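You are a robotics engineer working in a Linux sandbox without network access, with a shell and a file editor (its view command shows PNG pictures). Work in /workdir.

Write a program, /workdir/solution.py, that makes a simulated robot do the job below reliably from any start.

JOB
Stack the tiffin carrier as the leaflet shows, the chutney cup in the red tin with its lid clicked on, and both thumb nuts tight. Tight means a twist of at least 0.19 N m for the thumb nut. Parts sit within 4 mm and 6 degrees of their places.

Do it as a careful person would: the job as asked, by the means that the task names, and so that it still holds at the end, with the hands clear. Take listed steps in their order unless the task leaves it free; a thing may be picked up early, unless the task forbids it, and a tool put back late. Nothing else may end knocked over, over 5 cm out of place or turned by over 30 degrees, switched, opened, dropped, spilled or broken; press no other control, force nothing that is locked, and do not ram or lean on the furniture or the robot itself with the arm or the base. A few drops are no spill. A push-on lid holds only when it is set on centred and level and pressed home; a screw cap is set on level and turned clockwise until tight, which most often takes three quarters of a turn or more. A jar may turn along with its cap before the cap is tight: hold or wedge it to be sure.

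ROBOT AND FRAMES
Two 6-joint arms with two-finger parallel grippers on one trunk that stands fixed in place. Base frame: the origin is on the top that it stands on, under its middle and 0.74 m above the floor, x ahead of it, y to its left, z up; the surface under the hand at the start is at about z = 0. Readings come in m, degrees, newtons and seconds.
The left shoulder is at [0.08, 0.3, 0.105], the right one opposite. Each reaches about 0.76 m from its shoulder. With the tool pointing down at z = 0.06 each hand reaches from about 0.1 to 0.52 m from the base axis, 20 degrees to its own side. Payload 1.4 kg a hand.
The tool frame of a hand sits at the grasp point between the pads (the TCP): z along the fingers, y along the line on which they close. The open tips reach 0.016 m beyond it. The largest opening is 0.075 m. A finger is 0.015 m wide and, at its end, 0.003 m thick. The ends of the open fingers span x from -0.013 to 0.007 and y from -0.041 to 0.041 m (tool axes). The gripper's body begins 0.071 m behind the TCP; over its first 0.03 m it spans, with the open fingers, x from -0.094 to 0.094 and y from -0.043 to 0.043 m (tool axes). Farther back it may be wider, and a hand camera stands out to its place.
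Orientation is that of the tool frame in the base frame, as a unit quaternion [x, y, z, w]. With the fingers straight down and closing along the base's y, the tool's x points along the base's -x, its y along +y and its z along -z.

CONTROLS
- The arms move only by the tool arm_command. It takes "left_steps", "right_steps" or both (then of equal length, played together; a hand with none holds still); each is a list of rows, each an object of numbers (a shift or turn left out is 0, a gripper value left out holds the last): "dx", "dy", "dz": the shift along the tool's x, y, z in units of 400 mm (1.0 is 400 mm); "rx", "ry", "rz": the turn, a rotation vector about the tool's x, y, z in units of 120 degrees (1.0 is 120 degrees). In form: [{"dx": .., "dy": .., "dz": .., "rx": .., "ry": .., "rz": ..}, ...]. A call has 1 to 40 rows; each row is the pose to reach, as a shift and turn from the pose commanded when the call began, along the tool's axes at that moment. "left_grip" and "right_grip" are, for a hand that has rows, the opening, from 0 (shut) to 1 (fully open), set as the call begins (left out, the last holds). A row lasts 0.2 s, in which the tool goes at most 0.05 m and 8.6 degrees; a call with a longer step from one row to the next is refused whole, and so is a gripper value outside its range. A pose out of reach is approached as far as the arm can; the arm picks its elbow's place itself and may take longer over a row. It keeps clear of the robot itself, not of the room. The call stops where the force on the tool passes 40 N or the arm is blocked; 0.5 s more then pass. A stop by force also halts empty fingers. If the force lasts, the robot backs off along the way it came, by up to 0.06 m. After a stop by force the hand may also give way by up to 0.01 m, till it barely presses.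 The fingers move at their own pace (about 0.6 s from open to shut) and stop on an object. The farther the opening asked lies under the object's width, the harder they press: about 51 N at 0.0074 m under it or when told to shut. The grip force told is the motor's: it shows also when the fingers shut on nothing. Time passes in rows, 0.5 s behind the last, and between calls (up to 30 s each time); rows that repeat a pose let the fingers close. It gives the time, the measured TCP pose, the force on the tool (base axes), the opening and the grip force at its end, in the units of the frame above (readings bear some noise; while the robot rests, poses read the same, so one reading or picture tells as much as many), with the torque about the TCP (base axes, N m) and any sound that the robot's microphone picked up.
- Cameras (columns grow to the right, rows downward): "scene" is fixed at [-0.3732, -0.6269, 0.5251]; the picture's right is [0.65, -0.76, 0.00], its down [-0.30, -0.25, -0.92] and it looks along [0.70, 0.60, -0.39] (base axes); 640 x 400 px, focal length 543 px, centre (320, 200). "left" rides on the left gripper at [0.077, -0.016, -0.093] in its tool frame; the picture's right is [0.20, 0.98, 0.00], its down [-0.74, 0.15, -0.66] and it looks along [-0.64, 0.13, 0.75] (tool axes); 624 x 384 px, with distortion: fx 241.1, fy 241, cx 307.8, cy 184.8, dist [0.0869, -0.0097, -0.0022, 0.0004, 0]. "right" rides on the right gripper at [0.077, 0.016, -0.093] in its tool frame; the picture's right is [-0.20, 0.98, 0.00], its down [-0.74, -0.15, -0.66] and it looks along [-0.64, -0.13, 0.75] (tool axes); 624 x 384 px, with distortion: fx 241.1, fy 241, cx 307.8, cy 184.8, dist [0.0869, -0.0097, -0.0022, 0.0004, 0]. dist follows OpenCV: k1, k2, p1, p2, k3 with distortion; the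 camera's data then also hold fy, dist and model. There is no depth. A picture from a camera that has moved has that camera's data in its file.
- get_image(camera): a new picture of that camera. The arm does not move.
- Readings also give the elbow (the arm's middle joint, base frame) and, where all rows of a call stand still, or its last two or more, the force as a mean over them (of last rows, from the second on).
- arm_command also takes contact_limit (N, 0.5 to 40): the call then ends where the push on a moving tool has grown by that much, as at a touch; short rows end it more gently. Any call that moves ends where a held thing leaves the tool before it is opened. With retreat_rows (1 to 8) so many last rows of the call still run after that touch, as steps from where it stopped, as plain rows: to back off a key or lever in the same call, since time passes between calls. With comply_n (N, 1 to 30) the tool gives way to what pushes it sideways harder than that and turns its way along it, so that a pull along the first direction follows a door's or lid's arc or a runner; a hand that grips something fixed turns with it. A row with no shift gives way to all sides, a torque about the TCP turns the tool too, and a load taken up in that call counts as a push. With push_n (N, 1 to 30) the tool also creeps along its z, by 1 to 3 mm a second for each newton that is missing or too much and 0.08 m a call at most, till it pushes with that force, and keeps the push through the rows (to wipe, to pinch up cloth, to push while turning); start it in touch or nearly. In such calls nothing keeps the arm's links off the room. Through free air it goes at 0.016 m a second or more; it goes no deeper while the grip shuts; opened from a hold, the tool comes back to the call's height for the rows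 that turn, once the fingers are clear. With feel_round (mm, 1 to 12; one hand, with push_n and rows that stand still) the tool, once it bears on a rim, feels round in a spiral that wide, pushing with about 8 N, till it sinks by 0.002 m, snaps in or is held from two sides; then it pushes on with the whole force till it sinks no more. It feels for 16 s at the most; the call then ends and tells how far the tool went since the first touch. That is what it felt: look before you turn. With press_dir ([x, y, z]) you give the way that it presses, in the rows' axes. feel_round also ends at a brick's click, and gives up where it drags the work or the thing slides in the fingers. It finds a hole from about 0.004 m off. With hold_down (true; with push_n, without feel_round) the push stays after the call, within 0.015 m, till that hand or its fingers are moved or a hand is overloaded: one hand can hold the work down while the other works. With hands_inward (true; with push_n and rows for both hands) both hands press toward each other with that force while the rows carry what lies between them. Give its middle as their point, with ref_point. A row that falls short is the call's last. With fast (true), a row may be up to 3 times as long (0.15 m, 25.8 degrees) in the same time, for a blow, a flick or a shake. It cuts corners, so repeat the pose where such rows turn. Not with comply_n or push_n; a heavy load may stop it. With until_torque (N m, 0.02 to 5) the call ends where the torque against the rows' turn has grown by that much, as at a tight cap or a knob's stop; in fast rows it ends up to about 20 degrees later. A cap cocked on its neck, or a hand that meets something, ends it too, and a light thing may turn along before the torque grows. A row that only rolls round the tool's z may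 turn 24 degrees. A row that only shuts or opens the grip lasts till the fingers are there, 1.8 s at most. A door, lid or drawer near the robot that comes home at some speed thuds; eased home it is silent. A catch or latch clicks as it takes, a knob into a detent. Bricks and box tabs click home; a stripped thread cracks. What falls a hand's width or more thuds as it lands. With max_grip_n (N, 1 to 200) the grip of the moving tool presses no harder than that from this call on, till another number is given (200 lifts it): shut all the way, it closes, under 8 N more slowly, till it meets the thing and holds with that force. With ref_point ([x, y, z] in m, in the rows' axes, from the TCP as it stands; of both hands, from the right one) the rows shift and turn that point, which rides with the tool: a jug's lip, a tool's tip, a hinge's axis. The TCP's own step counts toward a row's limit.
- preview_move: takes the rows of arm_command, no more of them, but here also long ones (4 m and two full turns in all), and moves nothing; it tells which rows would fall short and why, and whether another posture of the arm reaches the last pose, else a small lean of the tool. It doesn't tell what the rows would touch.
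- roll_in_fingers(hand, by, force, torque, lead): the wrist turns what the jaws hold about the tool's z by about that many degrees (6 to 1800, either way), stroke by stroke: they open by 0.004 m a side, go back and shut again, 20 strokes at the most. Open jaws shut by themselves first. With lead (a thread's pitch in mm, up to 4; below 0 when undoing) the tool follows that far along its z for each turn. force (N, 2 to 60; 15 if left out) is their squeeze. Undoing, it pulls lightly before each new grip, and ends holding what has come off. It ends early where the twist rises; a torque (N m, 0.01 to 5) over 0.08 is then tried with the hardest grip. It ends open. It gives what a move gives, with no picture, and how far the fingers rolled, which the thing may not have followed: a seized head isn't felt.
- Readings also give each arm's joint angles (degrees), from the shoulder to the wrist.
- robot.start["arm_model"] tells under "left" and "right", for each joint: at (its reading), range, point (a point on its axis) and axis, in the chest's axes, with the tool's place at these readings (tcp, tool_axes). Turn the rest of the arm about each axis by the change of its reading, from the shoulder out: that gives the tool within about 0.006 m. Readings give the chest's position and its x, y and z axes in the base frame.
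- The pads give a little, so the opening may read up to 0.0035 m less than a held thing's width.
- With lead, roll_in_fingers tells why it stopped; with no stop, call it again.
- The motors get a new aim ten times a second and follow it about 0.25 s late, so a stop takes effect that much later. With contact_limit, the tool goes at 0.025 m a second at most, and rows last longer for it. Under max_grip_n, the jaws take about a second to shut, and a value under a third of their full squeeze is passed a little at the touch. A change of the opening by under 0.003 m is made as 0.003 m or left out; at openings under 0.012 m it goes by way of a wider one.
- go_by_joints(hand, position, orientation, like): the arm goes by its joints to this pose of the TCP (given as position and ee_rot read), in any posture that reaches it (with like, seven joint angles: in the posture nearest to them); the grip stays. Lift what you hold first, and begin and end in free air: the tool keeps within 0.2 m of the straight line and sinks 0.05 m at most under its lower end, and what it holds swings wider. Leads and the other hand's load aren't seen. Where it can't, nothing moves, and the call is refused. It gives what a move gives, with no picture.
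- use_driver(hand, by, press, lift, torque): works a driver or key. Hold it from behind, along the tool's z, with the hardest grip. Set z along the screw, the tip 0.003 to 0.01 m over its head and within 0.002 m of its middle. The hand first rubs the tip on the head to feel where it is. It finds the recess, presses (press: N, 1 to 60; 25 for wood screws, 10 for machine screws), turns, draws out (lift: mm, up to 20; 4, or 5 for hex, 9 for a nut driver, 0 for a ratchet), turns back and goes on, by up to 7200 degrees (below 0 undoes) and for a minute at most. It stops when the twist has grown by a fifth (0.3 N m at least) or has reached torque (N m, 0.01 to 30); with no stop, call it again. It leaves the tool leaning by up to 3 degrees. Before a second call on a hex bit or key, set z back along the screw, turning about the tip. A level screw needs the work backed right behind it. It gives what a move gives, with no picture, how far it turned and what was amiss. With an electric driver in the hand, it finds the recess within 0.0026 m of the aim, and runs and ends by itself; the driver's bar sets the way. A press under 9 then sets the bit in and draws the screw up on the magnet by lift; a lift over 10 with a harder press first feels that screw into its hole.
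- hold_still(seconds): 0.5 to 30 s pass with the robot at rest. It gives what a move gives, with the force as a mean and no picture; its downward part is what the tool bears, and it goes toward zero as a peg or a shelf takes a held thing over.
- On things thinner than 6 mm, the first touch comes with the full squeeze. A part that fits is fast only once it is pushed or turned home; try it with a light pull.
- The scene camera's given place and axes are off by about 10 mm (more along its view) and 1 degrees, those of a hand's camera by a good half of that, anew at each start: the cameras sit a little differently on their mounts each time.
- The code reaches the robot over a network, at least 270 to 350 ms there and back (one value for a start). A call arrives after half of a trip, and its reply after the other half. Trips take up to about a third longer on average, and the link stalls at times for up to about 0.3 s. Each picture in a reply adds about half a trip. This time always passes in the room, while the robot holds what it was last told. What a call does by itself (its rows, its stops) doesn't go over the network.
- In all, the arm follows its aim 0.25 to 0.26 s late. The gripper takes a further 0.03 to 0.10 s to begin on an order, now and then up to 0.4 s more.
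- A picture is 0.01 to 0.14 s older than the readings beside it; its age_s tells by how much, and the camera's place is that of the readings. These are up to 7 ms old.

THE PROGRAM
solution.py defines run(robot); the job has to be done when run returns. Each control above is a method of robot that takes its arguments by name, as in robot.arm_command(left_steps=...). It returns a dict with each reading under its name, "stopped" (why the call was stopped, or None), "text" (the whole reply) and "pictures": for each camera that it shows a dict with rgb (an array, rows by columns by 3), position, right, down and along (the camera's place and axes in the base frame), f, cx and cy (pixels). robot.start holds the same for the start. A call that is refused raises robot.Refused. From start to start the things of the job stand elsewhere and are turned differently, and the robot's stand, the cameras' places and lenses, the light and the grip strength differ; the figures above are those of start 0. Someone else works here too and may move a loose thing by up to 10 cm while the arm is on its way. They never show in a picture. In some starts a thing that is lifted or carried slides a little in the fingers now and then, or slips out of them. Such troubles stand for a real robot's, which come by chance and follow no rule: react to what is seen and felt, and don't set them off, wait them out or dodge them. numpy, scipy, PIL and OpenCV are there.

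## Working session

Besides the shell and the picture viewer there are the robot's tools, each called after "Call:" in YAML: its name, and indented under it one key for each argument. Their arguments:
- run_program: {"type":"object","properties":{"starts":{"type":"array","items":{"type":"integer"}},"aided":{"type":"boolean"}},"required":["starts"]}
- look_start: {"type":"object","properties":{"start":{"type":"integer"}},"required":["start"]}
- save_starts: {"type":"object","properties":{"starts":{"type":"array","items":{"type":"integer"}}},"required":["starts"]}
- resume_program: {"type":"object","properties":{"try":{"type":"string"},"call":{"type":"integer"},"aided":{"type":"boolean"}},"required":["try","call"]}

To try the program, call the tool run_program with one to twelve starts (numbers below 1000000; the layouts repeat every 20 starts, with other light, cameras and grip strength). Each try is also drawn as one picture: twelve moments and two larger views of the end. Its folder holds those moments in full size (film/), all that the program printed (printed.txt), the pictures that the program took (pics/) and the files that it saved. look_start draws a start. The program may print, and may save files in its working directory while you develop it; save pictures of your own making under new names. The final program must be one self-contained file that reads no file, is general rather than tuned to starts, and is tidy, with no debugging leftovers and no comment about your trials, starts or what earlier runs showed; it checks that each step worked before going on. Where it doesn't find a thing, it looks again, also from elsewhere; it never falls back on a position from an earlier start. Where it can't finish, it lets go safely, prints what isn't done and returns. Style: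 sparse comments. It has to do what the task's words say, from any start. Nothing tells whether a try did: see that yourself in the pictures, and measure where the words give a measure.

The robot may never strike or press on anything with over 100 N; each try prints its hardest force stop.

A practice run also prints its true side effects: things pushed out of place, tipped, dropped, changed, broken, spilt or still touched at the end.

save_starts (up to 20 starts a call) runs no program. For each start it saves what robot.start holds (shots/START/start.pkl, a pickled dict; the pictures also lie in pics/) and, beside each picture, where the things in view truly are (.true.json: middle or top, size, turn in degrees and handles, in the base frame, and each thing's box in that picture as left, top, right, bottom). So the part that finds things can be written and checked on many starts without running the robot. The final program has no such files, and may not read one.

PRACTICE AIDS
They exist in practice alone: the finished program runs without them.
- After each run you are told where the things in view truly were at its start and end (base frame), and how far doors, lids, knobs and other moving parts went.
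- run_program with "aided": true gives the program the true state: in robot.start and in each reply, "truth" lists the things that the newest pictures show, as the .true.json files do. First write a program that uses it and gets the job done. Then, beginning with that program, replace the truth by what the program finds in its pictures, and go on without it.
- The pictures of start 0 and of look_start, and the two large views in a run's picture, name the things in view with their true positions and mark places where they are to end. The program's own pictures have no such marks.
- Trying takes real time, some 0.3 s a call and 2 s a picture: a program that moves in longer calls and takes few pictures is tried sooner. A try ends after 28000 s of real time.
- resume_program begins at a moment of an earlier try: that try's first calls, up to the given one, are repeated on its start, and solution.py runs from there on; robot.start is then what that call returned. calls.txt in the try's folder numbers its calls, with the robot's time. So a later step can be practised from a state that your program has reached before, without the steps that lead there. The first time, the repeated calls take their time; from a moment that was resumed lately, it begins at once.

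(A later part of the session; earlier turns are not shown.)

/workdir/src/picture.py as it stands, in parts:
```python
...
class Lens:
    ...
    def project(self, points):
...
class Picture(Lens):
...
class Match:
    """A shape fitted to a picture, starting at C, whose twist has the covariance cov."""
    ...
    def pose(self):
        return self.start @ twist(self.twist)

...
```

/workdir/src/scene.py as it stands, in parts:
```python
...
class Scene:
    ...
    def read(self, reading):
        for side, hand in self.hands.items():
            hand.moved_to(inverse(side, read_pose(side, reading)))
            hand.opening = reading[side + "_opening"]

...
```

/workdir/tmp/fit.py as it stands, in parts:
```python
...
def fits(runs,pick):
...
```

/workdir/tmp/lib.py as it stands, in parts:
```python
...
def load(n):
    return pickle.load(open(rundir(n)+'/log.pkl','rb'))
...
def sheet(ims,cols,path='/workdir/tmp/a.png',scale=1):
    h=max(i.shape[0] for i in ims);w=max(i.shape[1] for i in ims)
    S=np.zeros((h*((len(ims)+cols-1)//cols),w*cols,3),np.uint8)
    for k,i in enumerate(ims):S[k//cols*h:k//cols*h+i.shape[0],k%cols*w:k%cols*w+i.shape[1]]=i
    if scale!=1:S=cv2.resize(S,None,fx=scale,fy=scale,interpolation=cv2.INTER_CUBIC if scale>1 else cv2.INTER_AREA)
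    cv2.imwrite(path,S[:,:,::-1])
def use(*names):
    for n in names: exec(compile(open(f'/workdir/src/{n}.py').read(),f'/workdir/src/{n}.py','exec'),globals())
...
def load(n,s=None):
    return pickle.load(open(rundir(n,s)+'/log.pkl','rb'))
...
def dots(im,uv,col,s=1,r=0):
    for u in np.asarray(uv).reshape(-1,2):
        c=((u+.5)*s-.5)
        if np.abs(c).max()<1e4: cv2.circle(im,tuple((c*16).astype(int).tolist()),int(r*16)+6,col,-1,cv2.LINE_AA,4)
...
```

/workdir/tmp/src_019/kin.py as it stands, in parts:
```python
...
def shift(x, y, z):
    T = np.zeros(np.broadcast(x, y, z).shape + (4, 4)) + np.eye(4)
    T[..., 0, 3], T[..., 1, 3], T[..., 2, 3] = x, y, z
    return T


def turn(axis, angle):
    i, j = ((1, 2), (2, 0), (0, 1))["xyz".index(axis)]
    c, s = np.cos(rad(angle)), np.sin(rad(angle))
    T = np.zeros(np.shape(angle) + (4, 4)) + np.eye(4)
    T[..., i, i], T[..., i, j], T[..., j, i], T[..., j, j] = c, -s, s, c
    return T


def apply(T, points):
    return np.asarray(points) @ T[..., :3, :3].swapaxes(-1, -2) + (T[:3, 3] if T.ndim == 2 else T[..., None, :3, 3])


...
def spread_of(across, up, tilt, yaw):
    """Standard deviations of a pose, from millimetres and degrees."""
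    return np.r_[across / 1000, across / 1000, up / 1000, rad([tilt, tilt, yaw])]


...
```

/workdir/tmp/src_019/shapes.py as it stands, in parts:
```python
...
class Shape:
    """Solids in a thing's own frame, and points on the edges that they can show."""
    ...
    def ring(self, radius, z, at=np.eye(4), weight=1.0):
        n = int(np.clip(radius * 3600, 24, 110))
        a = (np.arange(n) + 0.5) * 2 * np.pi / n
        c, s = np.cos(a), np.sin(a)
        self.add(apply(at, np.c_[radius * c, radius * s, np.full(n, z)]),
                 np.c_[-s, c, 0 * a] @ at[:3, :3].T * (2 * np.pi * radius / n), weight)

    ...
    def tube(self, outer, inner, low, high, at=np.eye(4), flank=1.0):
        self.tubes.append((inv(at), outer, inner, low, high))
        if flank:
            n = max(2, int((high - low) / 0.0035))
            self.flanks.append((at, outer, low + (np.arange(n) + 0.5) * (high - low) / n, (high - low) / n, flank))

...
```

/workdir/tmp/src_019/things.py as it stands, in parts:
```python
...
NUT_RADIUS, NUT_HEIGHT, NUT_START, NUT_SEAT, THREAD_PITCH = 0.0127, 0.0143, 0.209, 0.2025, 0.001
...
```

View /workdir/tmp/a.png

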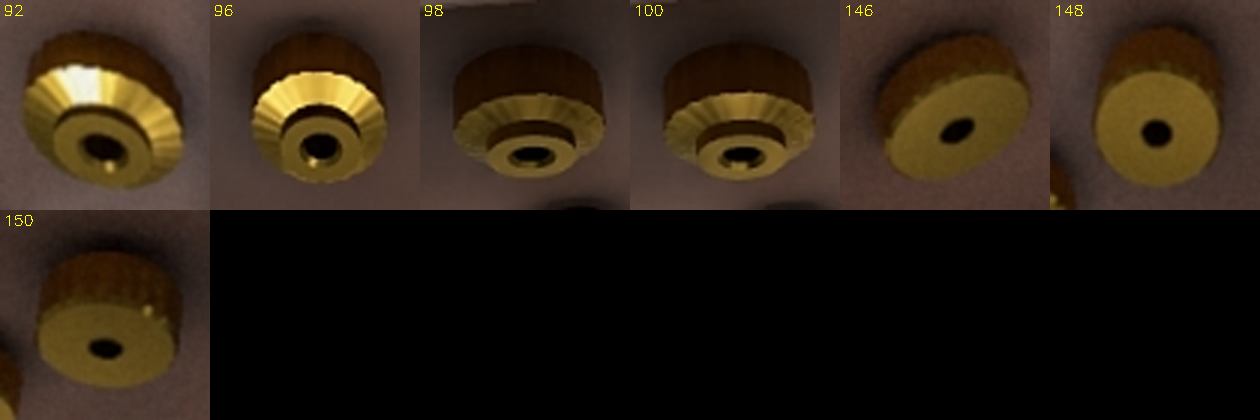

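```bash
cd /workdir; export OMP_NUM_THREADS=1; cat > tmp/t10.py <<'E'
exec(open('tmp/lib.py').read());use('kin','shapes','things','picture')
L=load(20,5);F=pickle.load(open('runs/020_start5/fits.pkl','rb'));flip=shift(0,0,.00915)@turn('x',180)@shift(0,0,-.00915)
D=[]
for c in(92,96,98,100,216,220,222,242,246,248):
    f=[f for f in F if f['call']==c and 'nut' in f['name'] and f['n']>35]
    if f and L[c][0]=='get_image':
        p=next(iter(L[c][2]['pictures'].values()));f=max(f,key=lambda f:f['n']);D.append((c,Picture(dict(p,rgb=cv2.imdecode(p['rgb'],1))),f['C']@flip))
def mk(zs,zb,rb,rc,wb=.6):
    s=Shape();s.tube(NUT_RADIUS,0,zs,NUT_HEIGHT);s.ring(NUT_RADIUS,NUT_HEIGHT);s.ring(NUT_RADIUS,zs);s.tube(rb,0,0,zb,flank=0);s.ring(rb,0);s.ring(rb,zb,weight=wb);s.ring(rc,0,weight=.6);return s
cov=np.diag(spread_of(1.5,2,3,.5)**2)
def ev(x):
    s=mk(*np.array(x)/1000);M=[Match(p,s,C,cov,[],hops=3) for c,p,C in D];return np.mean([m.quality for m in M]),M
x=[5.5,2.5,7.3,4.];best=ev(x)[0];print([d[0] for d in D],best)
for step in(.6,.6,.3,.3,.15):
    for i in range(4):
        for s in(-step,step):
            y=list(x);y[i]+=s;v=ev(y)[0]
            if v>best:best,x=v,y
    print(np.round(x,2),round(best,3))
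ims=[]
for (c,p,C),m in zip(D,ev(x)[1]):
    u=p.project(apply(m.pose(),[(0,0,.007)]))[0].astype(int);h=32;im=cv2.resize(np.pad(p.rgb.astype(np.uint8),((99,99),(99,99),(0,0)))[u[1]+99-h:u[1]+99+h,u[0]+99-h:u[0]+99+h],(256,256),interpolation=cv2.INTER_CUBIC)
    dots(im,p.project(apply(m.pose(),m.points))-(u-h),(255,0,255),4,.8);ims.append(im)
sheet(ims[:5],5)
E
timeout 500 python tmp/t10.py
```

```text
[92, 96, 98, 100, 216, 242] 0.6749027981308616
[4.9 3.1 7.9 4. ] 0.751
[4.9 2.5 7.9 4. ] 0.757
[4.9 2.8 7.9 4. ] 0.758
[4.9 2.8 7.9 4. ] 0.758
[4.9  2.65 7.75 3.85] 0.761
```

View /workdir/tmp/a.png

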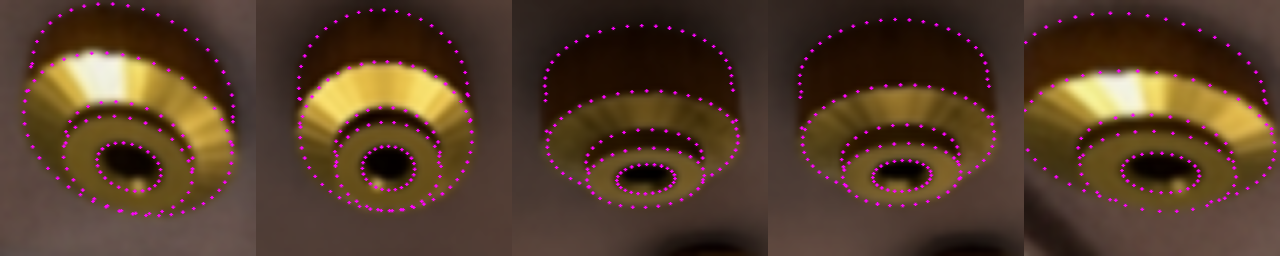

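```bash
cd /workdir && wc -l src/*.py && cat src/job.py
```

```text
   278 src/arm.py
    99 src/dev.py
   730 src/job.py
   173 src/kin.py
   252 src/picture.py
    94 src/plan.py
   335 src/scene.py
    92 src/shapes.py
   142 src/things.py
   110 src/track.py
    23 src/x1.py
    24 src/x2.py
    28 src/x3.py
    74 src/x4.py
    41 src/x5.py
    64 src/x_base.py
  2559 total


# ---------------------------------------------------------------- steps

OVER_RODS = ROD_TOP + 0.012


class Step:
    """A thing to set on a base: at x and the height seat in the base's frame, first able to touch it at the height mouth."""

    def __init__(self, thing, hold, base, seat, mouth, eye=0.0, x=0.0, thread=0.0):
        self.thing, self.hold, self.base, self.seat, self.mouth, self.x, self.thread = thing, hold, base, seat, mouth, x, thread
        self.keys = np.array([(-ROD, 0, eye), (ROD, 0, eye)] if thing.eared else [(0, 0, eye)])
        self.spins = np.arange(0, 360, 180 if thing.eared else 7.5)
        self.spin, self.fumbles, self.tried, self.redo, self.peak = 0.0, 0, dict.fromkeys(SIDES, 0), False, 0.0

    def place(self, height, spin=None):
        return self.base.pose() @ shift(self.x, 0, height) @ turn("z", self.spin if spin is None else spin)

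    def tool(self, height, spin=None):
        return self.place(height, spin) @ inv(self.thing.local)

    def top(self):
        return OVER_RODS - self.base.pose()[2, 3]

    def strain(self, arm, tools):
        """The strain of setting the thing in place, by turn along the first axis; a nut needs room to turn on."""
        cost = strain(arm, tools, self.top() - self.seat, self.hold.loose, [self.thing])
        return cost + sum(np.minimum(np.roll(cost, k, 0), 3) / 6 for k in range(1, 9) if self.thread)

    def marks(self):
        """Points of the thing, and of what is under it, that a camera should see."""
        if self.thing.eared:
            eye = self.keys[0, 2]
            return np.array([(s * x, 0, z) for s in (-1, 1) for x, z in ((ROD, eye - 0.02), (ROD + 0.014, eye + 0.003))])
        r = self.thing.radius + 0.002
        return np.array([(r, 0, -0.005), (-r, 0, -0.005), (0, r, self.thing.height), (0, -r, self.thing.height)])

    def offsets(self):
        """How far the thing's key points lie beside their places, and at which heights the thing stands there."""
        x, y, z = apply(inv(self.place(0)) @ self.thing.pose(), self.keys).T
        return np.hypot(np.abs(x) - np.abs(self.keys[:, 0]), y), z - self.keys[:, 2]

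    def nearest_seat(self):
        """The pose in the base's frame that the thing has if it is in place."""
        local = inv(self.base.pose()) @ self.thing.pose()
        height, yaw = np.clip(local[2, 3], self.seat - self.thread, self.seat), yaw_of(local)
        return standing(self.x, 0, height, yaw - wrap(yaw, 180) * self.thing.eared)

    def seated(self):
        (beside, heights), seat = self.offsets(), self.nearest_seat()
        limit, tilt = (0.008, 20) if self.thread else (0.0035 if self.thing.eared else 0.0025, 5)
        return (beside.max() < limit + 0.0005 and np.abs(heights - seat[2, 3]).max() < limit
                and tilt_of(inv(self.base.pose()) @ self.thing.pose()) < tilt)

    def sure(self):
        """Whether the height and the tilt of the thing on its base are known well enough to judge them."""
        G = self.thing.seen_from(self.base)[1]
        return (np.diag(G @ self.thing.tracker.cov @ G.T) < spread_of(*((3, 3, 6, 360) if self.thread else (2, 1.2, 1.6, 360))) ** 2).all()


def leaflet(scene):
    frame, red = scene.frame, scene.tins[3]
    steps = [Step(tin, by_wall(), frame, 0.005 + i * TIN_PITCH, ROD_TOP - TIN_EYE, TIN_EYE) for i, tin in enumerate(scene.tins)]
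    steps += [Step(scene.cup, by_sides(CUP_RADIUS, 0.011, 0.012, 0.008, 15), red, 0.0088, 0.0146),
              Step(scene.cap, by_sides(CAP_RADIUS, 0.0015, 0.005, 0.008, 20), scene.cup, 0.018, CUP_HEIGHT),
              Step(scene.lid, by_sides(0.0105, 0.0105, 0.018, 0.009, 200), frame, 0.173, ROD_TOP - 0.006, 0.006),
              Step(scene.handle, by_bar(), frame, 0.198, ROD_TOP)]
    return steps + [Step(nut, by_sides(NUT_RADIUS, 0.002, 0.009, 0.008, 30), frame, NUT_START, ROD_TOP, 0, x, NUT_START - NUT_SEAT)
                    for nut, x in zip(scene.nuts, (-ROD, ROD))]


# ---------------------------------------------------------------- turning the nuts

NUT_OPEN, NUT_PINCH = 0.038, 0.024
FIRM, SURPLUS = 0.22, 0.07  # N m: a nut is tight once its twists have passed FIRM by SURPLUS in all


class Winder:
    """A hand that turns a nut clockwise about its rod, from the heading first to the heading last."""

    def __init__(self, arm, step, style, first, last):
        self.arm, self.step, self.style, self.first, self.last = arm, step, style, first, last
        self.sweep, self.home, self.friction = first - last, self.centre(), 0.0

    def heading(self):
        return self.first + wrap(yaw_of(self.arm.pose() @ inv(self.style)) - self.first)

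    def height(self):
        return self.step.offsets()[1][0]

    def centre(self):
        return self.step.place(max(self.height(), NUT_SEAT))[:3, 3]

    def poses(self, headings):
        return shift(*self.centre()) @ turn("z", headings) @ self.style

    def backed(self, by):
        return self.poses((self.first + self.last) / 2) @ shift(0, 0, -by)

    def pull(self):
        """A shift of the hand that steers the carrier back to where it stood."""
        return np.clip(0.5 * (self.home - self.centre()), -0.004, 0.004) * (1, 1, 0)

    def twist(self):
        """The torque with which the nut resists: what is read about its axis, less the joints' friction."""
        torque, force = (self.arm.reading[self.arm.side + name] for name in ("_torque", "_contact_force"))
        return torque[2] + np.cross((turn("z", self.heading()) @ self.style)[:3, 3], force)[2] - self.friction

    def next_angle(self):
        return min(np.clip((FIRM + SURPLUS - self.step.peak) / 0.008, 8, 36), self.heading() - self.last)

    def turned(self, angle):
        nut = self.step.thing
        nut.local = raised(nut.local, -angle / 360 * THREAD_PITCH)
        nut.loosen(spread_of(0, angle / 900, 0, 0))


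def stroke(ends, opening, rate, pulls=None):
    """Set the fingers to the opening, then turn each winder to its end, by about rate degrees a row."""
    rows = int(max(abs(end - winder.heading()) for winder, end in ends.items()) / rate)
    shares, aims = np.cumsum(np.r_[0, 0, 0.5, np.ones(rows), 0.5, 0]) / (rows + 1), {}
    for winder, end in ends.items():
        poses = winder.poses(end + (winder.heading() - end) * (1 - shares))
        if pulls:
            poses = shift(*np.outer(pulls[winder], np.minimum(3 * shares, 1))) @ poses
        aims[winder.arm] = winder.arm.aims(winder.arm.joints_for(poses))
    send(aims, opening)


def plunge(winders, start, end):
    """Move the hands along their fingers, from one distance off their nuts to another."""
    distances = np.r_[np.linspace(start, end, 6)[1:], end, end]
    send({w.arm: w.arm.aims(w.arm.joints_for(np.array([w.backed(d) for d in distances]))) for w in winders}, NUT_OPEN)


def widest_sweeps(arms, steps, spare):
    """A winder for each nut, with the widest sweeps that keep the hands clear of each other, less a spare share at each end."""
    leans, headings, options = np.flatnonzero(LEANS >= 10), -np.arange(0, 360, 5.0), []
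    styles = raised(steps[0].hold.poses[0, leans], 0.0015)
    for pair in (steps, steps[::-1]):
        able, balls = [], []
        for arm, step in zip(arms, pair):
            poses = shift(*step.place(NUT_SEAT)[:3, 3]) @ turn("z", headings[:, None]) @ styles
            able.append(strain(arm, poses, step.thread, NUT_OPEN, [step.thing]) < 3)
            balls.append(arm.balls(arm.hand.joints_for(poses[able[-1]]), NUT_OPEN))
        free = np.zeros(able[0].shape + able[1].shape, bool)
        for (i, a), first in zip(np.argwhere(able[0]), balls[0]):
            free[i, a][able[1]] = apart(balls[1], first).min(1) > BERTH + 0.005
        for sweep in range(5, 115, 5):
            free = free & np.roll(free, -1, 0)
            free = free & np.roll(free, -1, 2)
            if free.any():
                i, a, j, b = min(np.argwhere(free), key=lambda k: k[1] ** 2 + k[3] ** 2)
                options.append((sweep - a - b, [Winder(arm, step, styles[style], *(headings[k] - sweep * np.array([spare, 1 - spare])))
                                                for arm, step, style, k in zip(arms, pair, (a, b), (i, j))]))
    if not options:
        raise Setback("the hands can't get at both nuts")
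    return max(options, key=lambda option: option[0])[1]


# ---------------------------------------------------------------- the job

# joint readings of the left arm that overlook its side of the table
OVERVIEWS = np.array([(0, -15, 85, 82, 0, 0), (-25, -15, 85, 82, 0, 0), (30, -20, 87, 82, 30, -100),
                      (0, -15, 85, 82, 35, -100), (-15, -10, 85, 82, -35, 100), (-42, -5, 85, 80, -35, 100)], float)
SPOTS = np.array([(x, y, 0) for x in (0.19, 0.34, 0.49) for y in np.linspace(-0.54, 0.54, 7)])
CROSS = np.array([(1, 0, 0), (0, 1, 0), (-1, 0, 0), (0, -1, 0)])


class Unfinished(Exception):
    """The job can't go on."""


class Job:
    def __init__(self, robot):
        self.robot, self.scene = robot, Scene(robot.start)
        self.arms = left, right = [Arm(robot, self.scene, side) for side in SIDES]
        left.other, right.other = right, left
        self.steps, self.attempt = leaflet(self.scene), 0

    # ---- looking

    def look(self, arm, things=None):
        """Take a picture and return the things that it shows; loose ones that have left their places are sought in it."""
        scene, things = self.scene, things or self.scene.near()
        seen = arm.look(things)
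        for thing in scene.loose():
            loaded = any(other.parent is thing for other in scene.things)
            if thing in things and thing.misses and not loaded and scene.find(thing, scene.album[-1:], 0.7):
                debug("refound", thing.name, est(thing), tru(thing))
                if scene.track(scene.album[-1], thing):
                    seen.append(thing)
                if scene.homes:
                    scene.fence()
        return seen

    def survey(self):
        scene = self.scene
        for arm in self.arms:
            arm.play(line(arm.q, np.array([0, -5, 95, 82, 0, 0]), 0.025))
        for i, view in enumerate(OVERVIEWS):
            for arm in self.arms:
                with suppress(Setback):
                    arm.travel(view * MIRROR[arm.side], 0.0 if i == 1 else WIDEST)
                    self.look(arm, scene.things)
                    for thing in scene.tins + [scene.lid, scene.frame]:
                        if not thing.known and scene.find(thing, scene.album[-1:], 0.7):
                            scene.track(scene.album[-1], thing)
            if i == 4:
                self.arms[1].travel(self.arms[1].rest)
        for thing in scene.things:
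            if not thing.known:
                scene.find(thing, scene.album)
        scene.review(scene.things, scene.album)
        scene.fence()

    def post(self, arm, targets, known, blinds=(), **options):
        """Post a hand where it adds most to what is known of the targets; returns what is known then."""
        blinds = list(blinds) + [(thing.shape, thing.pose()) for thing in self.scene.stack()[3:4]]
        with suppress(Blocked):
            arm.travel(vantage(arm, targets, blinds, known, **options))
        return 0.7 * known + sight(targets, *in_view(arm, arm.pose()[None], targets, blinds))

    def search(self, thing, guesses=()):
        """Look over the table from above, first where the thing was last."""
        scene, last = self.scene, thing.pose()[:3, 3] * (1, 1, 0)
        spots = sorted(SPOTS, key=lambda spot: norm(spot - last))
        if last.any():
            spots = [guess[:3, 3] for guess in guesses[:1]] + [last] + spots
        for second_choice in (0, -1):
            for spot in spots:
                arm = sorted((arm for arm in self.arms if not arm.held()), key=lambda arm: norm(spot - arm_root(arm.side)))[second_choice]
                if norm(spot[:2] - arm.other.pose()[:2, 3]) < 0.25 and not arm.other.held():
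                    arm.other.travel(arm.other.rest)
                self.post(arm, spot + 0.1 * CROSS, 0.0, steep=0.9)
                self.look(arm, scene.things)
                if scene.find(thing, scene.album[-1:], 0.2, guesses) and self.verify(arm, thing, guesses):
                    debug("refound", thing.name, est(thing), tru(thing))
                    return scene.fence()
        raise Unfinished("the %s can't be found" % thing.name)

    def verify(self, arm, thing, guesses):
        """Check a find from other sides."""
        scene, targets = self.scene, (thing.pose() @ thing.middle)[:3, 3] + (thing.radius + 0.01) * CROSS
        known, count = 3 * sight(targets, *in_view(arm, arm.pose()[None], targets, [])), 3 if thing.rolls() else 2
        for _ in range(count - 1):
            thing.known = True
            known = self.post(arm, targets, known, steep=0.6)
            thing.known = False
            self.look(arm, scene.things)
        pictures = scene.album[-count:]
        if scene.orient(thing, pictures, guesses) if thing.rolls() else scene.find(thing, pictures, 1.0, guesses):
            scene.review([thing], pictures)
        return thing.known

    def watch(self, arm):
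        """Look how the thing lies in the hand."""
        thing = arm.held()
        thing.loosen(spread_of(0.2, 0.2, 0.2, 0.2 * thing.eared))
        seen = self.look(arm)
        if thing not in seen:
            thing.loosen(spread_of(5, 5, 7, 7 * thing.eared))
            self.scene.track(self.scene.album[-1], thing)
            debug("unseen", thing.name, thing.misses)
        return seen

    def inspect(self, arm, step):
        """Look with both hands; returns whether they see the carrier."""
        seen = self.watch(arm) + self.look(arm.other)
        debug("inspect", arm, step)
        return any(thing is not step.thing for thing in seen)

    def assist(self, arm, step, known):
        """Post the other hand to watch a thing go in."""
        poised, tool = step.place(step.mouth + 0.005), step.tool(step.mouth + 0.005)
        marks, blinds = apply(poised, step.marks()), [(step.thing.shape, poised)]
        if known is None:
            stacked = [(thing.shape, thing.pose()) for thing in self.scene.stack()[3:4]]
            eyes, seen = in_view(arm, tool[None], marks, blinds + stacked)
            known = 0.5 * sight(marks, eyes, seen) + np.diag([0, 0, 0, 1e4 * (not step.thing.eared)])
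            if step.thread:
                across = unit(np.cross(UP, eyes[0] - marks[0]))
                known = np.diag([0, 0, 0, 1e4]) + 150 * np.outer(np.r_[across, 0], np.r_[across, 0])
        blinds.append((hand_shape(arm.side, arm.hand.opening), tool))
        return self.post(arm.other, marks, known, blinds, avoid=self.shaft(arm, step))
< truncated lines 305-440 >
...rths, unfit = self.berths(thing)
        cost = unfit + strain(arm, berths @ inv(thing.local), 0.06, step.hold.loose, [thing])
        if not np.isfinite(cost).any():
            raise Setback("there is no room to set the %s down" % thing.name)
        berth = berths[cost.argmin()]
        low = berth @ inv(thing.local)
        self.make_way(arm, raised(low, 0.06), self.column(arm, low, 0.06, step.hold.loose))
        self.watch(arm)
        arm.slide(raised(berth @ inv(thing.local), -0.002), 0.03)
        arm.grip(step.hold.loose)
        thing.reset(None, berth, spread_of(3, 2, 3, 3 * thing.eared))
        thing.tumbled = True
        arm.rise()
        if thing not in self.look(arm):
            thing.known = False
            raise Setback("the %s has rolled away" % thing.name)

    def bring(self, arm, step):
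        cost = step.strain(arm, step.tool(step.seat, step.spins))
        if np.isinf(cost.min()):
            raise Setback("the %s can't be set in place as it is held" % step.thing.name)
        step.spin = step.spins[cost.argmin()]
        self.make_way(arm, step.tool(step.top()), self.shaft(arm, step))

    def align(self, arm, step, height, tolerance, tries):
        for i in range(tries):
            arm.settle(step.tool(height))
            self.inspect(arm, step)
            beside, heights = step.offsets()
            if beside.max() < tolerance * (1 + 0.25 * i) and np.abs(heights - height).max() < 0.003:
                return

    def jostled(self, arm, step):
        """Look again after the thing may have touched its base."""
        step.thing.loosen(spread_of(1, 1.5, 2, 1))
        self.scene.frame.loosen(spread_of(1, 0, 0, 0.8))
        self.inspect(arm, step)

    def insert(self, arm, step):
        poised, frame = step.mouth + 0.005, self.scene.frame
        known = self.assist(arm, step, None)
        if not self.inspect(arm, step):
            frame.loosen(spread_of(15, 0, 0, 8))
            known = self.assist(arm, step, known)
            if not self.inspect(arm, step):
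                frame.known = bool(self.scene.stack())
                raise Setback("the %s isn't where it was" % step.base.name)
        if step.offsets()[0].max() > 0.025:
            raise Setback("the %s has been moved" % step.base.name)
        if step.offsets()[0].max() > 0.004:
            self.align(arm, step, step.top(), 0.003, 4)
        arm.slide(step.tool(poised + 0.007), 0.04, 0)
        self.align(arm, step, poised, 0.0015, 2)
        for _ in range(3):
            known = self.assist(arm, step, known)
            self.inspect(arm, step)
            if step.offsets()[0].max() > 0.0006:
                self.align(arm, step, poised, 0.0006, 5)
            for depth in (0.012, 0.022):
                arm.slide(raised(arm.pose(), max(step.mouth - depth, step.seat - depth / 4) - step.offsets()[1].mean()), 0.008)
                self.jostled(arm, step)
                beside, heights = step.offsets()
                if heights.max() < max(step.mouth - 0.006, step.seat + 0.002) and beside.max() < 0.005:
                    return
                if heights.max() > step.mouth - 0.001 or beside.max() > 0.005:
                    break
            arm.slide(raised(arm.pose(), poised + 0.002 - step.offsets()[1].min()), 0.02, 0)
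            step.thing.loosen(spread_of(1, 1.5, 2, 1))
            frame.loosen(spread_of(1, 0, 0, 0.8))
            self.align(arm, step, poised, 0.0015, 2)
        raise Setback("the %s doesn't go in" % step.thing.name)

    def lower(self, arm, step):
        if step.offsets()[1].mean() > step.seat + 0.016:
            arm.slide(step.tool(step.seat + 0.012), 0.04, 0)
        arm.slide(step.tool(step.seat - 0.003), 0.012)
        self.scene.frame.loosen(spread_of(2, 0, 0, 1.5))
        self.jostled(arm, step)

    def start_thread(self, arm, step):
        """Give the nut that is still in the hand a first turn, so that it takes the thread."""
        first = yaw_of(step.thing.pose())
        winder, headings = Winder(arm, step, inv(step.thing.local), first, first), first - np.arange(0, 95, 5.0)
        able = strain(arm, winder.poses(headings[1:]), step.top() - step.seat, NUT_OPEN, [step.thing]) < 6
        headings = headings[:np.cumprod(able).sum() + 1]
        swept = arm.balls(arm.joints_for(winder.poses(headings)), NUT_OPEN).reshape(-1, 4)
        if apart(arm.other.balls(arm.other.q), swept).min() < BERTH + 0.005:
            arm.other.travel(arm.other.rest)
        debug("note first stroke", headings[0] - headings[-1])
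        stroke({winder: headings[-1]}, None, 5, {winder: -0.002 * UP})
        self.scene.frame.loosen(spread_of(1.5, 0, 0, 1.5))

    def release(self, arm, step):
        thing = step.thing
        arm.grip(NUT_OPEN if step.thread else step.hold.loose)
        thing.reset(step.base, step.nearest_seat(), spread_of(2, 3, 4, 1.5 * thing.eared))
        self.scene.frame.loosen(spread_of(1, 0, 0, 1))
        arm.slide(drawn_off(arm.pose(), min(0.028, step.top() - step.seat)), 0.05)
        self.look(arm)
        arm.rise()

    def press_cap(self, step):
        """Press on the middle of the cup's lid with shut fingers, harder each time, until it snaps."""
        cap, options = step.thing, []

        def touching(style):
            return shift(*apply(cap.pose(), (0, 0, CAP_HEIGHT))) @ style

        for arm in self.arms:
            heading = deg(np.arctan2(*(cap.pose()[:3, 3] - arm_root(arm.side))[1::-1]))
            styles = turn("z", heading) @ leaning(np.arange(10, 46, 5.0)) @ shift(*-FINGERTIP)
            cost = strain(arm, touching(styles), 0.06, 0.0, [cap]) + np.arange(len(styles)) * 0.2
            options.append((cost.min() + 3 * gap(arm.pose(), cap.pose())[0], arm, styles[cost.argmin()]))
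        _, arm, style = min(options, key=lambda option: option[0])
        self.make_way(arm, raised(touching(style), 0.06), self.column(arm, touching(style), 0.06, 0.0), 0.0)
        for force in (30, 42, 58):
            for _ in range(2):
                arm.settle(raised(touching(style), 0.008))
                self.look(arm)
            arm.slide(raised(touching(style), -0.001), 0.01)
            arm.press(force)
            debug("pressed", force, arm.heard)
            cap.loosen(spread_of(1, 2, 2, 0))
            self.scene.frame.loosen(spread_of(1.5, 0, 0, 1))
            arm.slide(raised(arm.pose(), 0.012), 0.03)
            self.look(arm)
            if self.snapped():
                break
        arm.rise()

    def snapped(self):
        return any("snap" in arm.heard for arm in self.arms)

    def put(self, step):
        thing, scene = step.thing, self.scene
        scene.focus = [thing, step.base]
        if not scene.frame.known:
            self.search(scene.frame)
        if not thing.known:
            over_base = norm((thing.pose() - step.base.pose())[:2, 3]) < 0.1
            self.search(thing, [step.base.pose() @ step.nearest_seat(), thing.pose()] if over_base else [])
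        if thing.held() or step.redo or not step.seated():
            arm = self.holder() or self.fetch(step)
            self.bring(arm, step)
            step.redo, arm.heard, arm.other.heard = False, "", ""
            self.insert(arm, step)
            if step.thread:
                self.start_thread(arm, step)
            else:
                self.lower(arm, step)
            self.release(arm, step)
        self.confirm(step)
        if thing is scene.cap and not self.snapped():
            self.press_cap(step)
            self.confirm(step)
            if not self.snapped():
                step.redo = True
                raise Setback("the cup's lid doesn't click")

    # ---- fastening

    def follow(self, arm):
        """Keep track of the carrier, which the hands may have shifted."""
        scene = self.scene
        for spread in (2, 8):
            scene.frame.loosen(spread_of(spread, 0, 0, spread))
            if len(self.look(arm, scene.stack()[-3:] + scene.nuts)) > 1:
                return
        raise Setback("the carrier is out of sight")

    def swing_back(self, winders, busy, count):
        """Open both hands, take the busy ones back to the start of their sweeps, and look with each in its turn."""
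        stroke({w: w.first if w in busy else w.heading() for w in winders}, NUT_OPEN, 7.5)
        self.follow(busy[count % len(busy)].arm)

    def run_down(self, winders):
        """Spin both nuts down with a pinch so light that it slips where they meet the handle."""
        for count in range(int(1.5 * 360 * winders[0].step.thread / THREAD_PITCH / winders[0].sweep)):
            high = [w for w in winders if w.height() > NUT_SEAT and w.step.peak < FIRM]
            if not high:
                return
            self.swing_back(winders, high, count)
            stroke({w: w.last if w in high else w.heading() for w in winders}, NUT_PINCH, 6,
                   {w: w.pull() - 0.0015 * UP * (count < 2) for w in winders})
            for winder in high:
                winder.turned(0.95 * winder.sweep)
            debug("wound", winders)
        if max(w.height() for w in winders) > NUT_SEAT + 0.003:
            raise Setback("a nut doesn't go down")

    def gauge_friction(self, winders):
        """Note what torque each arm reads as it turns with open fingers."""
        self.swing_back(winders, winders, 0)
        readings = []
        for share in (0.3, 0.6, 0.9):
            stroke({w: w.first - share * w.sweep for w in winders}, None, 6)
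            readings.append([w.twist() for w in winders])
        debug("note friction", np.round(readings, 2).T.tolist())
        for winder, friction in zip(winders, np.mean(readings, 0)):
            winder.friction = friction

    def tighten(self, winders):
        """Turn the nuts bit by bit with the full grip until each is tight; returns how far that took."""
        surplus, went = dict.fromkeys(winders, 0.0), dict.fromkeys(winders, 0.0)
        for count in range(int(1800 / winders[0].sweep)):
            self.swing_back(winders, [w for w in winders if surplus[w] < SURPLUS], count)
            stroke({w: w.heading() for w in winders}, 0.0, 6)
            if any(abs(w.arm.hand.opening - 2 * NUT_RADIUS) > 0.003 for w in winders):
                raise Setback("the fingers didn't get the nuts")
            for _ in range(int(winders[0].sweep / 6)):
                angles = {w: w.next_angle() for w in winders if surplus[w] < SURPLUS and w.heading() > w.last + 6}
                if not angles:
                    break
                stroke({w: w.heading() - angles.get(w, 0) for w in winders}, None, 5)
                for winder, angle in angles.items():
                    winder.turned(0.9 * angle)
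                    winder.step.peak = max(winder.step.peak, winder.twist())
                    surplus[winder] += max(winder.twist() - FIRM, 0)
                    went[winder] += angle
                debug("twisted", winders, angles, surplus)
            if min(surplus.values()) >= SURPLUS:
                return max(went.values())
        raise Setback("a nut doesn't get tight")

    def fasten(self, steps):
        self.scene.frame.loosen(spread_of(6, 0, 0, 6) * bool(self.attempt))
        for step in steps:
            self.put(step)
        self.scene.focus = []
        first, second = winders = widest_sweeps(self.arms, steps, min(self.attempt, 3) / 10)
        debug("note sweeps", [(w.step.x, round(w.first), round(w.last), round(180 - tilt_of(w.style))) for w in winders])
        self.make_way(first.arm, first.backed(0.035), self.column(first.arm, first.backed(0.035), 0, NUT_OPEN), NUT_OPEN)
        second.arm.travel(second.arm.joints_for(second.backed(0.035)), NUT_OPEN)
        for start, end in ((0.035, 0.018), (0.018, 0)):
            for arm in self.arms:
                self.follow(arm)
            plunge(winders, start, end)
        self.run_down(winders)
        self.gauge_friction(winders)
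        self.tighten(winders)
        if not any(self.tighten(winders) < 70 for _ in range(3)):
            raise Setback("the nuts keep giving")
        debug("probe", winders)
        stroke({w: w.heading() for w in winders}, NUT_OPEN, 6)
        stroke({w: (w.first + w.last) / 2 for w in winders}, None, 6)
        plunge(winders, 0, 0.035)
        for arm in self.arms:
            self.follow(arm)
        debug("wound", winders)
        if not all(step.seated() for step in self.steps[-4:]) or max(w.height() for w in winders) > NUT_SEAT + 0.0025:
            raise Setback("the nuts aren't down on the handle")

    # ---- seeing it through

    def recover(self, patience=1):
        """Get the hands clear; a thing that has been fumbled too often is set down to be taken afresh."""
        for arm in self.arms:
            if not arm.held() and arm.hand.opening > EMPTY and arm.reading[arm.side + "_grip_force"] > 2:
                arm.grip(arm.hand.opening + 0.012)
            with suppress(Setback):
                arm.rise()
        for step in self.steps:
            if step.thing.held():
                step.fumbles += 1
                if step.fumbles > patience:
                    self.set_aside(self.holder(), step)
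                    step.fumbles = 0

    def holder(self):
        return next((arm for arm in self.arms if arm.held()), None)

    def persist(self, action, *arguments):
        """Repeat an action, from wherever the last attempt left things, until it has worked."""
        for attempt in range(7):
            self.attempt = attempt
            try:
                if attempt:
                    self.recover()
                return action(*arguments)
            except (Setback, self.robot.Refused) as setback:
                debug("setback", setback)
                reason = str(setback)
        raise Unfinished(reason)

    def withdraw(self):
        self.recover(patience=0)
        for arm in sorted(self.arms, key=lambda arm: -arm.pose()[2, 3]):
            arm.travel(arm.rest)

    def run(self):
        tasks = [("setting the %s in place" % step.thing.name, self.put, step) for step in self.steps]
        tasks.append(("tightening the nuts", self.fasten, self.steps[-2:]))
        try:
            self.persist(self.survey)
            for thing in self.scene.things:
                if not thing.known:
                    with suppress(Unfinished):
                        self.persist(self.search, thing)
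            while tasks:
                debug("step", tasks[0][0])
                self.persist(*tasks[0][1:])
                del tasks[0]
            print("The carrier is stacked and both nuts are tight.")
        except Unfinished as reason:
            print("Stopped, since %s. Not done: %s." % (reason, ", ".join(task[0] for task in tasks)))
        try:
            self.persist(self.withdraw)
        except Unfinished as reason:
            print("The hands aren't back at rest, since %s." % reason)
```

```bash
cd /workdir && sed -n 300,445p src/job.py
```

```text
                thing.tumbled = False
                spread = spread_of(0.3, 5, 1, 90) if step.thread else spread_of(1, 0.7, 0.7, 1 if thing.eared else 90)
                return self.scene.tracker.assume(thing, step.base, step.nearest_seat(), spread)
        thing.lose()
        thing.known = sightings > 1
        raise Setback("the %s isn't in its place" % thing.name)

    # ---- taking

    def lift(self, thing):
        """How far a thing has to rise from where it lies before it can travel."""
        on_frame = norm((thing.pose() - self.scene.frame.pose())[:2, 3]) < 0.08
        return max(OVER_RODS - thing.pose()[2, 3], 0.035) if on_frame else HOVER - thing.height

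    def taking(self, arm, step):
        """The cost of each of the ways to take the thing where it lies."""
        thing, hold = step.thing, step.hold
        cost = strain(arm, thing.pose() @ hold.poses, self.lift(thing), hold.gape, [thing]) + (hold.awkward / 50) ** 2
        cost += ((-SIGN[arm.side] * thing.pose()[1, 3] - 0.03).clip(0) / 0.1) ** 2
        if thing.eared:
            seen = in_view(arm, hold.poses.reshape(-1, 4, 4), step.marks(), [(thing.shape, np.eye(4))])[1]
            cost += 1 - seen.mean(1).reshape(cost.shape)
        return cost

    def choose(self, step):
        """The cost, arm and hold that suit best both where the thing lies and where it goes; failed ones count less."""
        options = []
        for arm in self.arms:
            give = step.strain(arm, step.place(step.seat, 0) @ step.hold.poses)
            cost = self.taking(arm, step) + np.min([np.roll(give, -round(spin * len(give) / 360), 0) for spin in step.spins], 0)
            again = max(step.tried[arm.side] - 1, 0)
            best = (cost + RANDOM.uniform(0, again, cost.shape)).argmin()
            options.append((cost.flat[best] + again, cost.flat[best], arm, step.hold.poses.reshape(-1, 4, 4)[best]))
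        debug("choose", step.thing.name, [round(o[0], 2) for o in options])
        return min(options, key=lambda option: option[0])[1:]

    def berths(self, thing):
        """Poses in which a thing can be set down where things have lain, and how ill each suits for taking it again."""
        others = [other for other in self.scene.loose() if other is not thing]
        spots = [spot for spot, radius in self.scene.homes.items() if radius >= thing.radius
                 and all(norm(other.pose()[:2, 3] - spot) > other.radius + thing.radius + 0.01 for other in others)]
        spots = sorted(spots, key=lambda spot: norm(np.subtract(spot, (0.33, 0))))[:4]
        poses = np.reshape([standing(*spot, TRAY, yaw) @ rest for spot in spots for yaw in range(0, 360, 30) for rest in thing.rests], (-1, 4, 4))
        tight = self.scene.room(placed(thing.balls, raised(poses, 0.012)), [thing]).min(1) < 0.004
        return poses, 3 * (1 - poses[:, :3, 2] @ (-0.3, 0, 1)) + ((poses[:, :2, 3] - (0.33, 0)) ** 2).sum(1) / 0.25 ** 2 + 10 * tight

    def relay(self, step):
        """The cost, arm and hold to move a thing that lies badly to a better berth."""
        (berths, unfit), options = self.berths(step.thing), []
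        for arm in self.arms:
            take = self.taking(arm, step).ravel()
            some = np.argsort(take + RANDOM.uniform(0, 3, take.shape))[:100]
            grasps = step.hold.poses.reshape(-1, 4, 4)[some]
            cost = take[some] + (unfit[:, None] + strain(arm, berths[:, None] @ grasps, 0.06, step.hold.loose, [step.thing])).min(0, initial=np.inf)
            options.append((cost.min(), arm, grasps[cost.argmin()]))
        debug("relay", step.thing.name, [round(o[0], 2) for o in options])
        return min(options, key=lambda option: option[0])

    def column(self, arm, low, height, opening):
        return arm.balls(arm.joints_for(raised(low, np.linspace(0, height, 5))), opening).reshape(-1, 4)

    def shaft(self, arm, step):
        return self.column(arm, step.tool(step.seat), step.top() - step.seat, step.hold.loose)

    def make_way(self, arm, top, column, opening=None):
        """Travel to the top of a column, after the other arm has left it and the way there."""
        other = arm.other
        if apart(other.balls(other.q), column).min() > MARGIN + BERTH:
            with suppress(Blocked):
                return arm.travel(arm.joints_for(top), opening)
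        other.travel(other.rest)
        arm.travel(arm.joints_for(top), opening)

    def pick(self, arm, step, grasp):
        thing, hold, lift = step.thing, step.hold, self.lift(step.thing)
        low, step.tried[arm.side] = thing.pose() @ grasp, step.tried[arm.side] + 1
        self.make_way(arm, raised(drawn_off(low, 0.03), lift - 0.03), self.column(arm, low, lift, hold.gape), hold.gape)
        thing.loosen(spread_of(1.5, 0, 0, 1.5 * thing.eared))
        if thing not in self.look(arm, self.scene.things) and (thing.misses or not thing.tumbled):
            thing.known = False
            raise Setback("the %s isn't where it was" % thing.name)
        for _ in range(3):
            if gap(low, thing.pose() @ grasp)[0] > 0.012:
                raise Setback("the %s has been moved" % thing.name)
            arm.settle(drawn_off(thing.pose() @ grasp, 0.03))
            self.look(arm, self.scene.things)
            if gap(arm.pose(), drawn_off(thing.pose() @ grasp, 0.03))[0] < 0.002:
                break
        arm.slide(thing.pose() @ grasp, 0.03)
        arm.nudge(thing.pose() @ grasp, 0.0018)
        debug("grasp", arm, thing, grasp)
        if gap(arm.pose(), thing.pose() @ grasp)[0] > 0.005:
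            step.tried[arm.side] += 1
            raise Setback("the hand can't get to the %s" % thing.name)
        local = inv(arm.pose()) @ thing.pose()
        if not max(hold.width - 0.0035, EMPTY) < arm.grip(0, hold.force) < hold.width + 0.003:
            arm.grip(hold.gape)
            thing.loosen(spread_of(4, 2, 0, 4 * thing.eared))
            raise Setback("the fingers didn't get the %s" % thing.name)
        thing.reset(arm.hand.tool, shift(0, (inv(grasp) - local)[1, 3], 0) @ local, spread_of(2, 2, 3, 3 if thing.eared else 0.3))
        arm.rise()
        self.watch(arm)
        debug("lifted", arm, thing, grasp)

    def fetch(self, step):
        """Take the thing in a hold that can set it in place, by way of a better berth if it lies badly."""
        for bearable in (4, 7, 12, np.inf):
            cost, arm, grasp = self.choose(step)
            if cost < bearable:
                self.pick(arm, step, grasp)
                return arm
            cost, arm, grasp = self.relay(step)
            if cost < bearable + 8:
                self.pick(arm, step, grasp)
                self.set_aside(arm, step)
        step.thing.known = False
        raise Setback("no hand can take the %s to its place" % step.thing.name)

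    # ---- placing

    def set_aside(self, arm, step):
        thing = step.thing
        berths, unfit = self.berths(thing)
        cost = unfit + strain(arm, berths @ inv(thing.local), 0.06, step.hold.loose, [thing])
        if not np.isfinite(cost).any():
            raise Setback("there is no room to set the %s down" % thing.name)
        berth = berths[cost.argmin()]
        low = berth @ inv(thing.local)
        self.make_way(arm, raised(low, 0.06), self.column(arm, low, 0.06, step.hold.loose))
        self.watch(arm)
        arm.slide(raised(berth @ inv(thing.local), -0.002), 0.03)
        arm.grip(step.hold.loose)
        thing.reset(None, berth, spread_of(3, 2, 3, 3 * thing.eared))
        thing.tumbled = True
        arm.rise()
        if thing not in self.look(arm):
            thing.known = False
            raise Setback("the %s has rolled away" % thing.name)

    def bring(self, arm, step):
        cost = step.strain(arm, step.tool(step.seat, step.spins))
        if np.isinf(cost.min()):
            raise Setback("the %s can't be set in place as it is held" % step.thing.name)
        step.spin = step.spins[cost.argmin()]
        self.make_way(arm, step.tool(step.top()), self.shaft(arm, step))
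```

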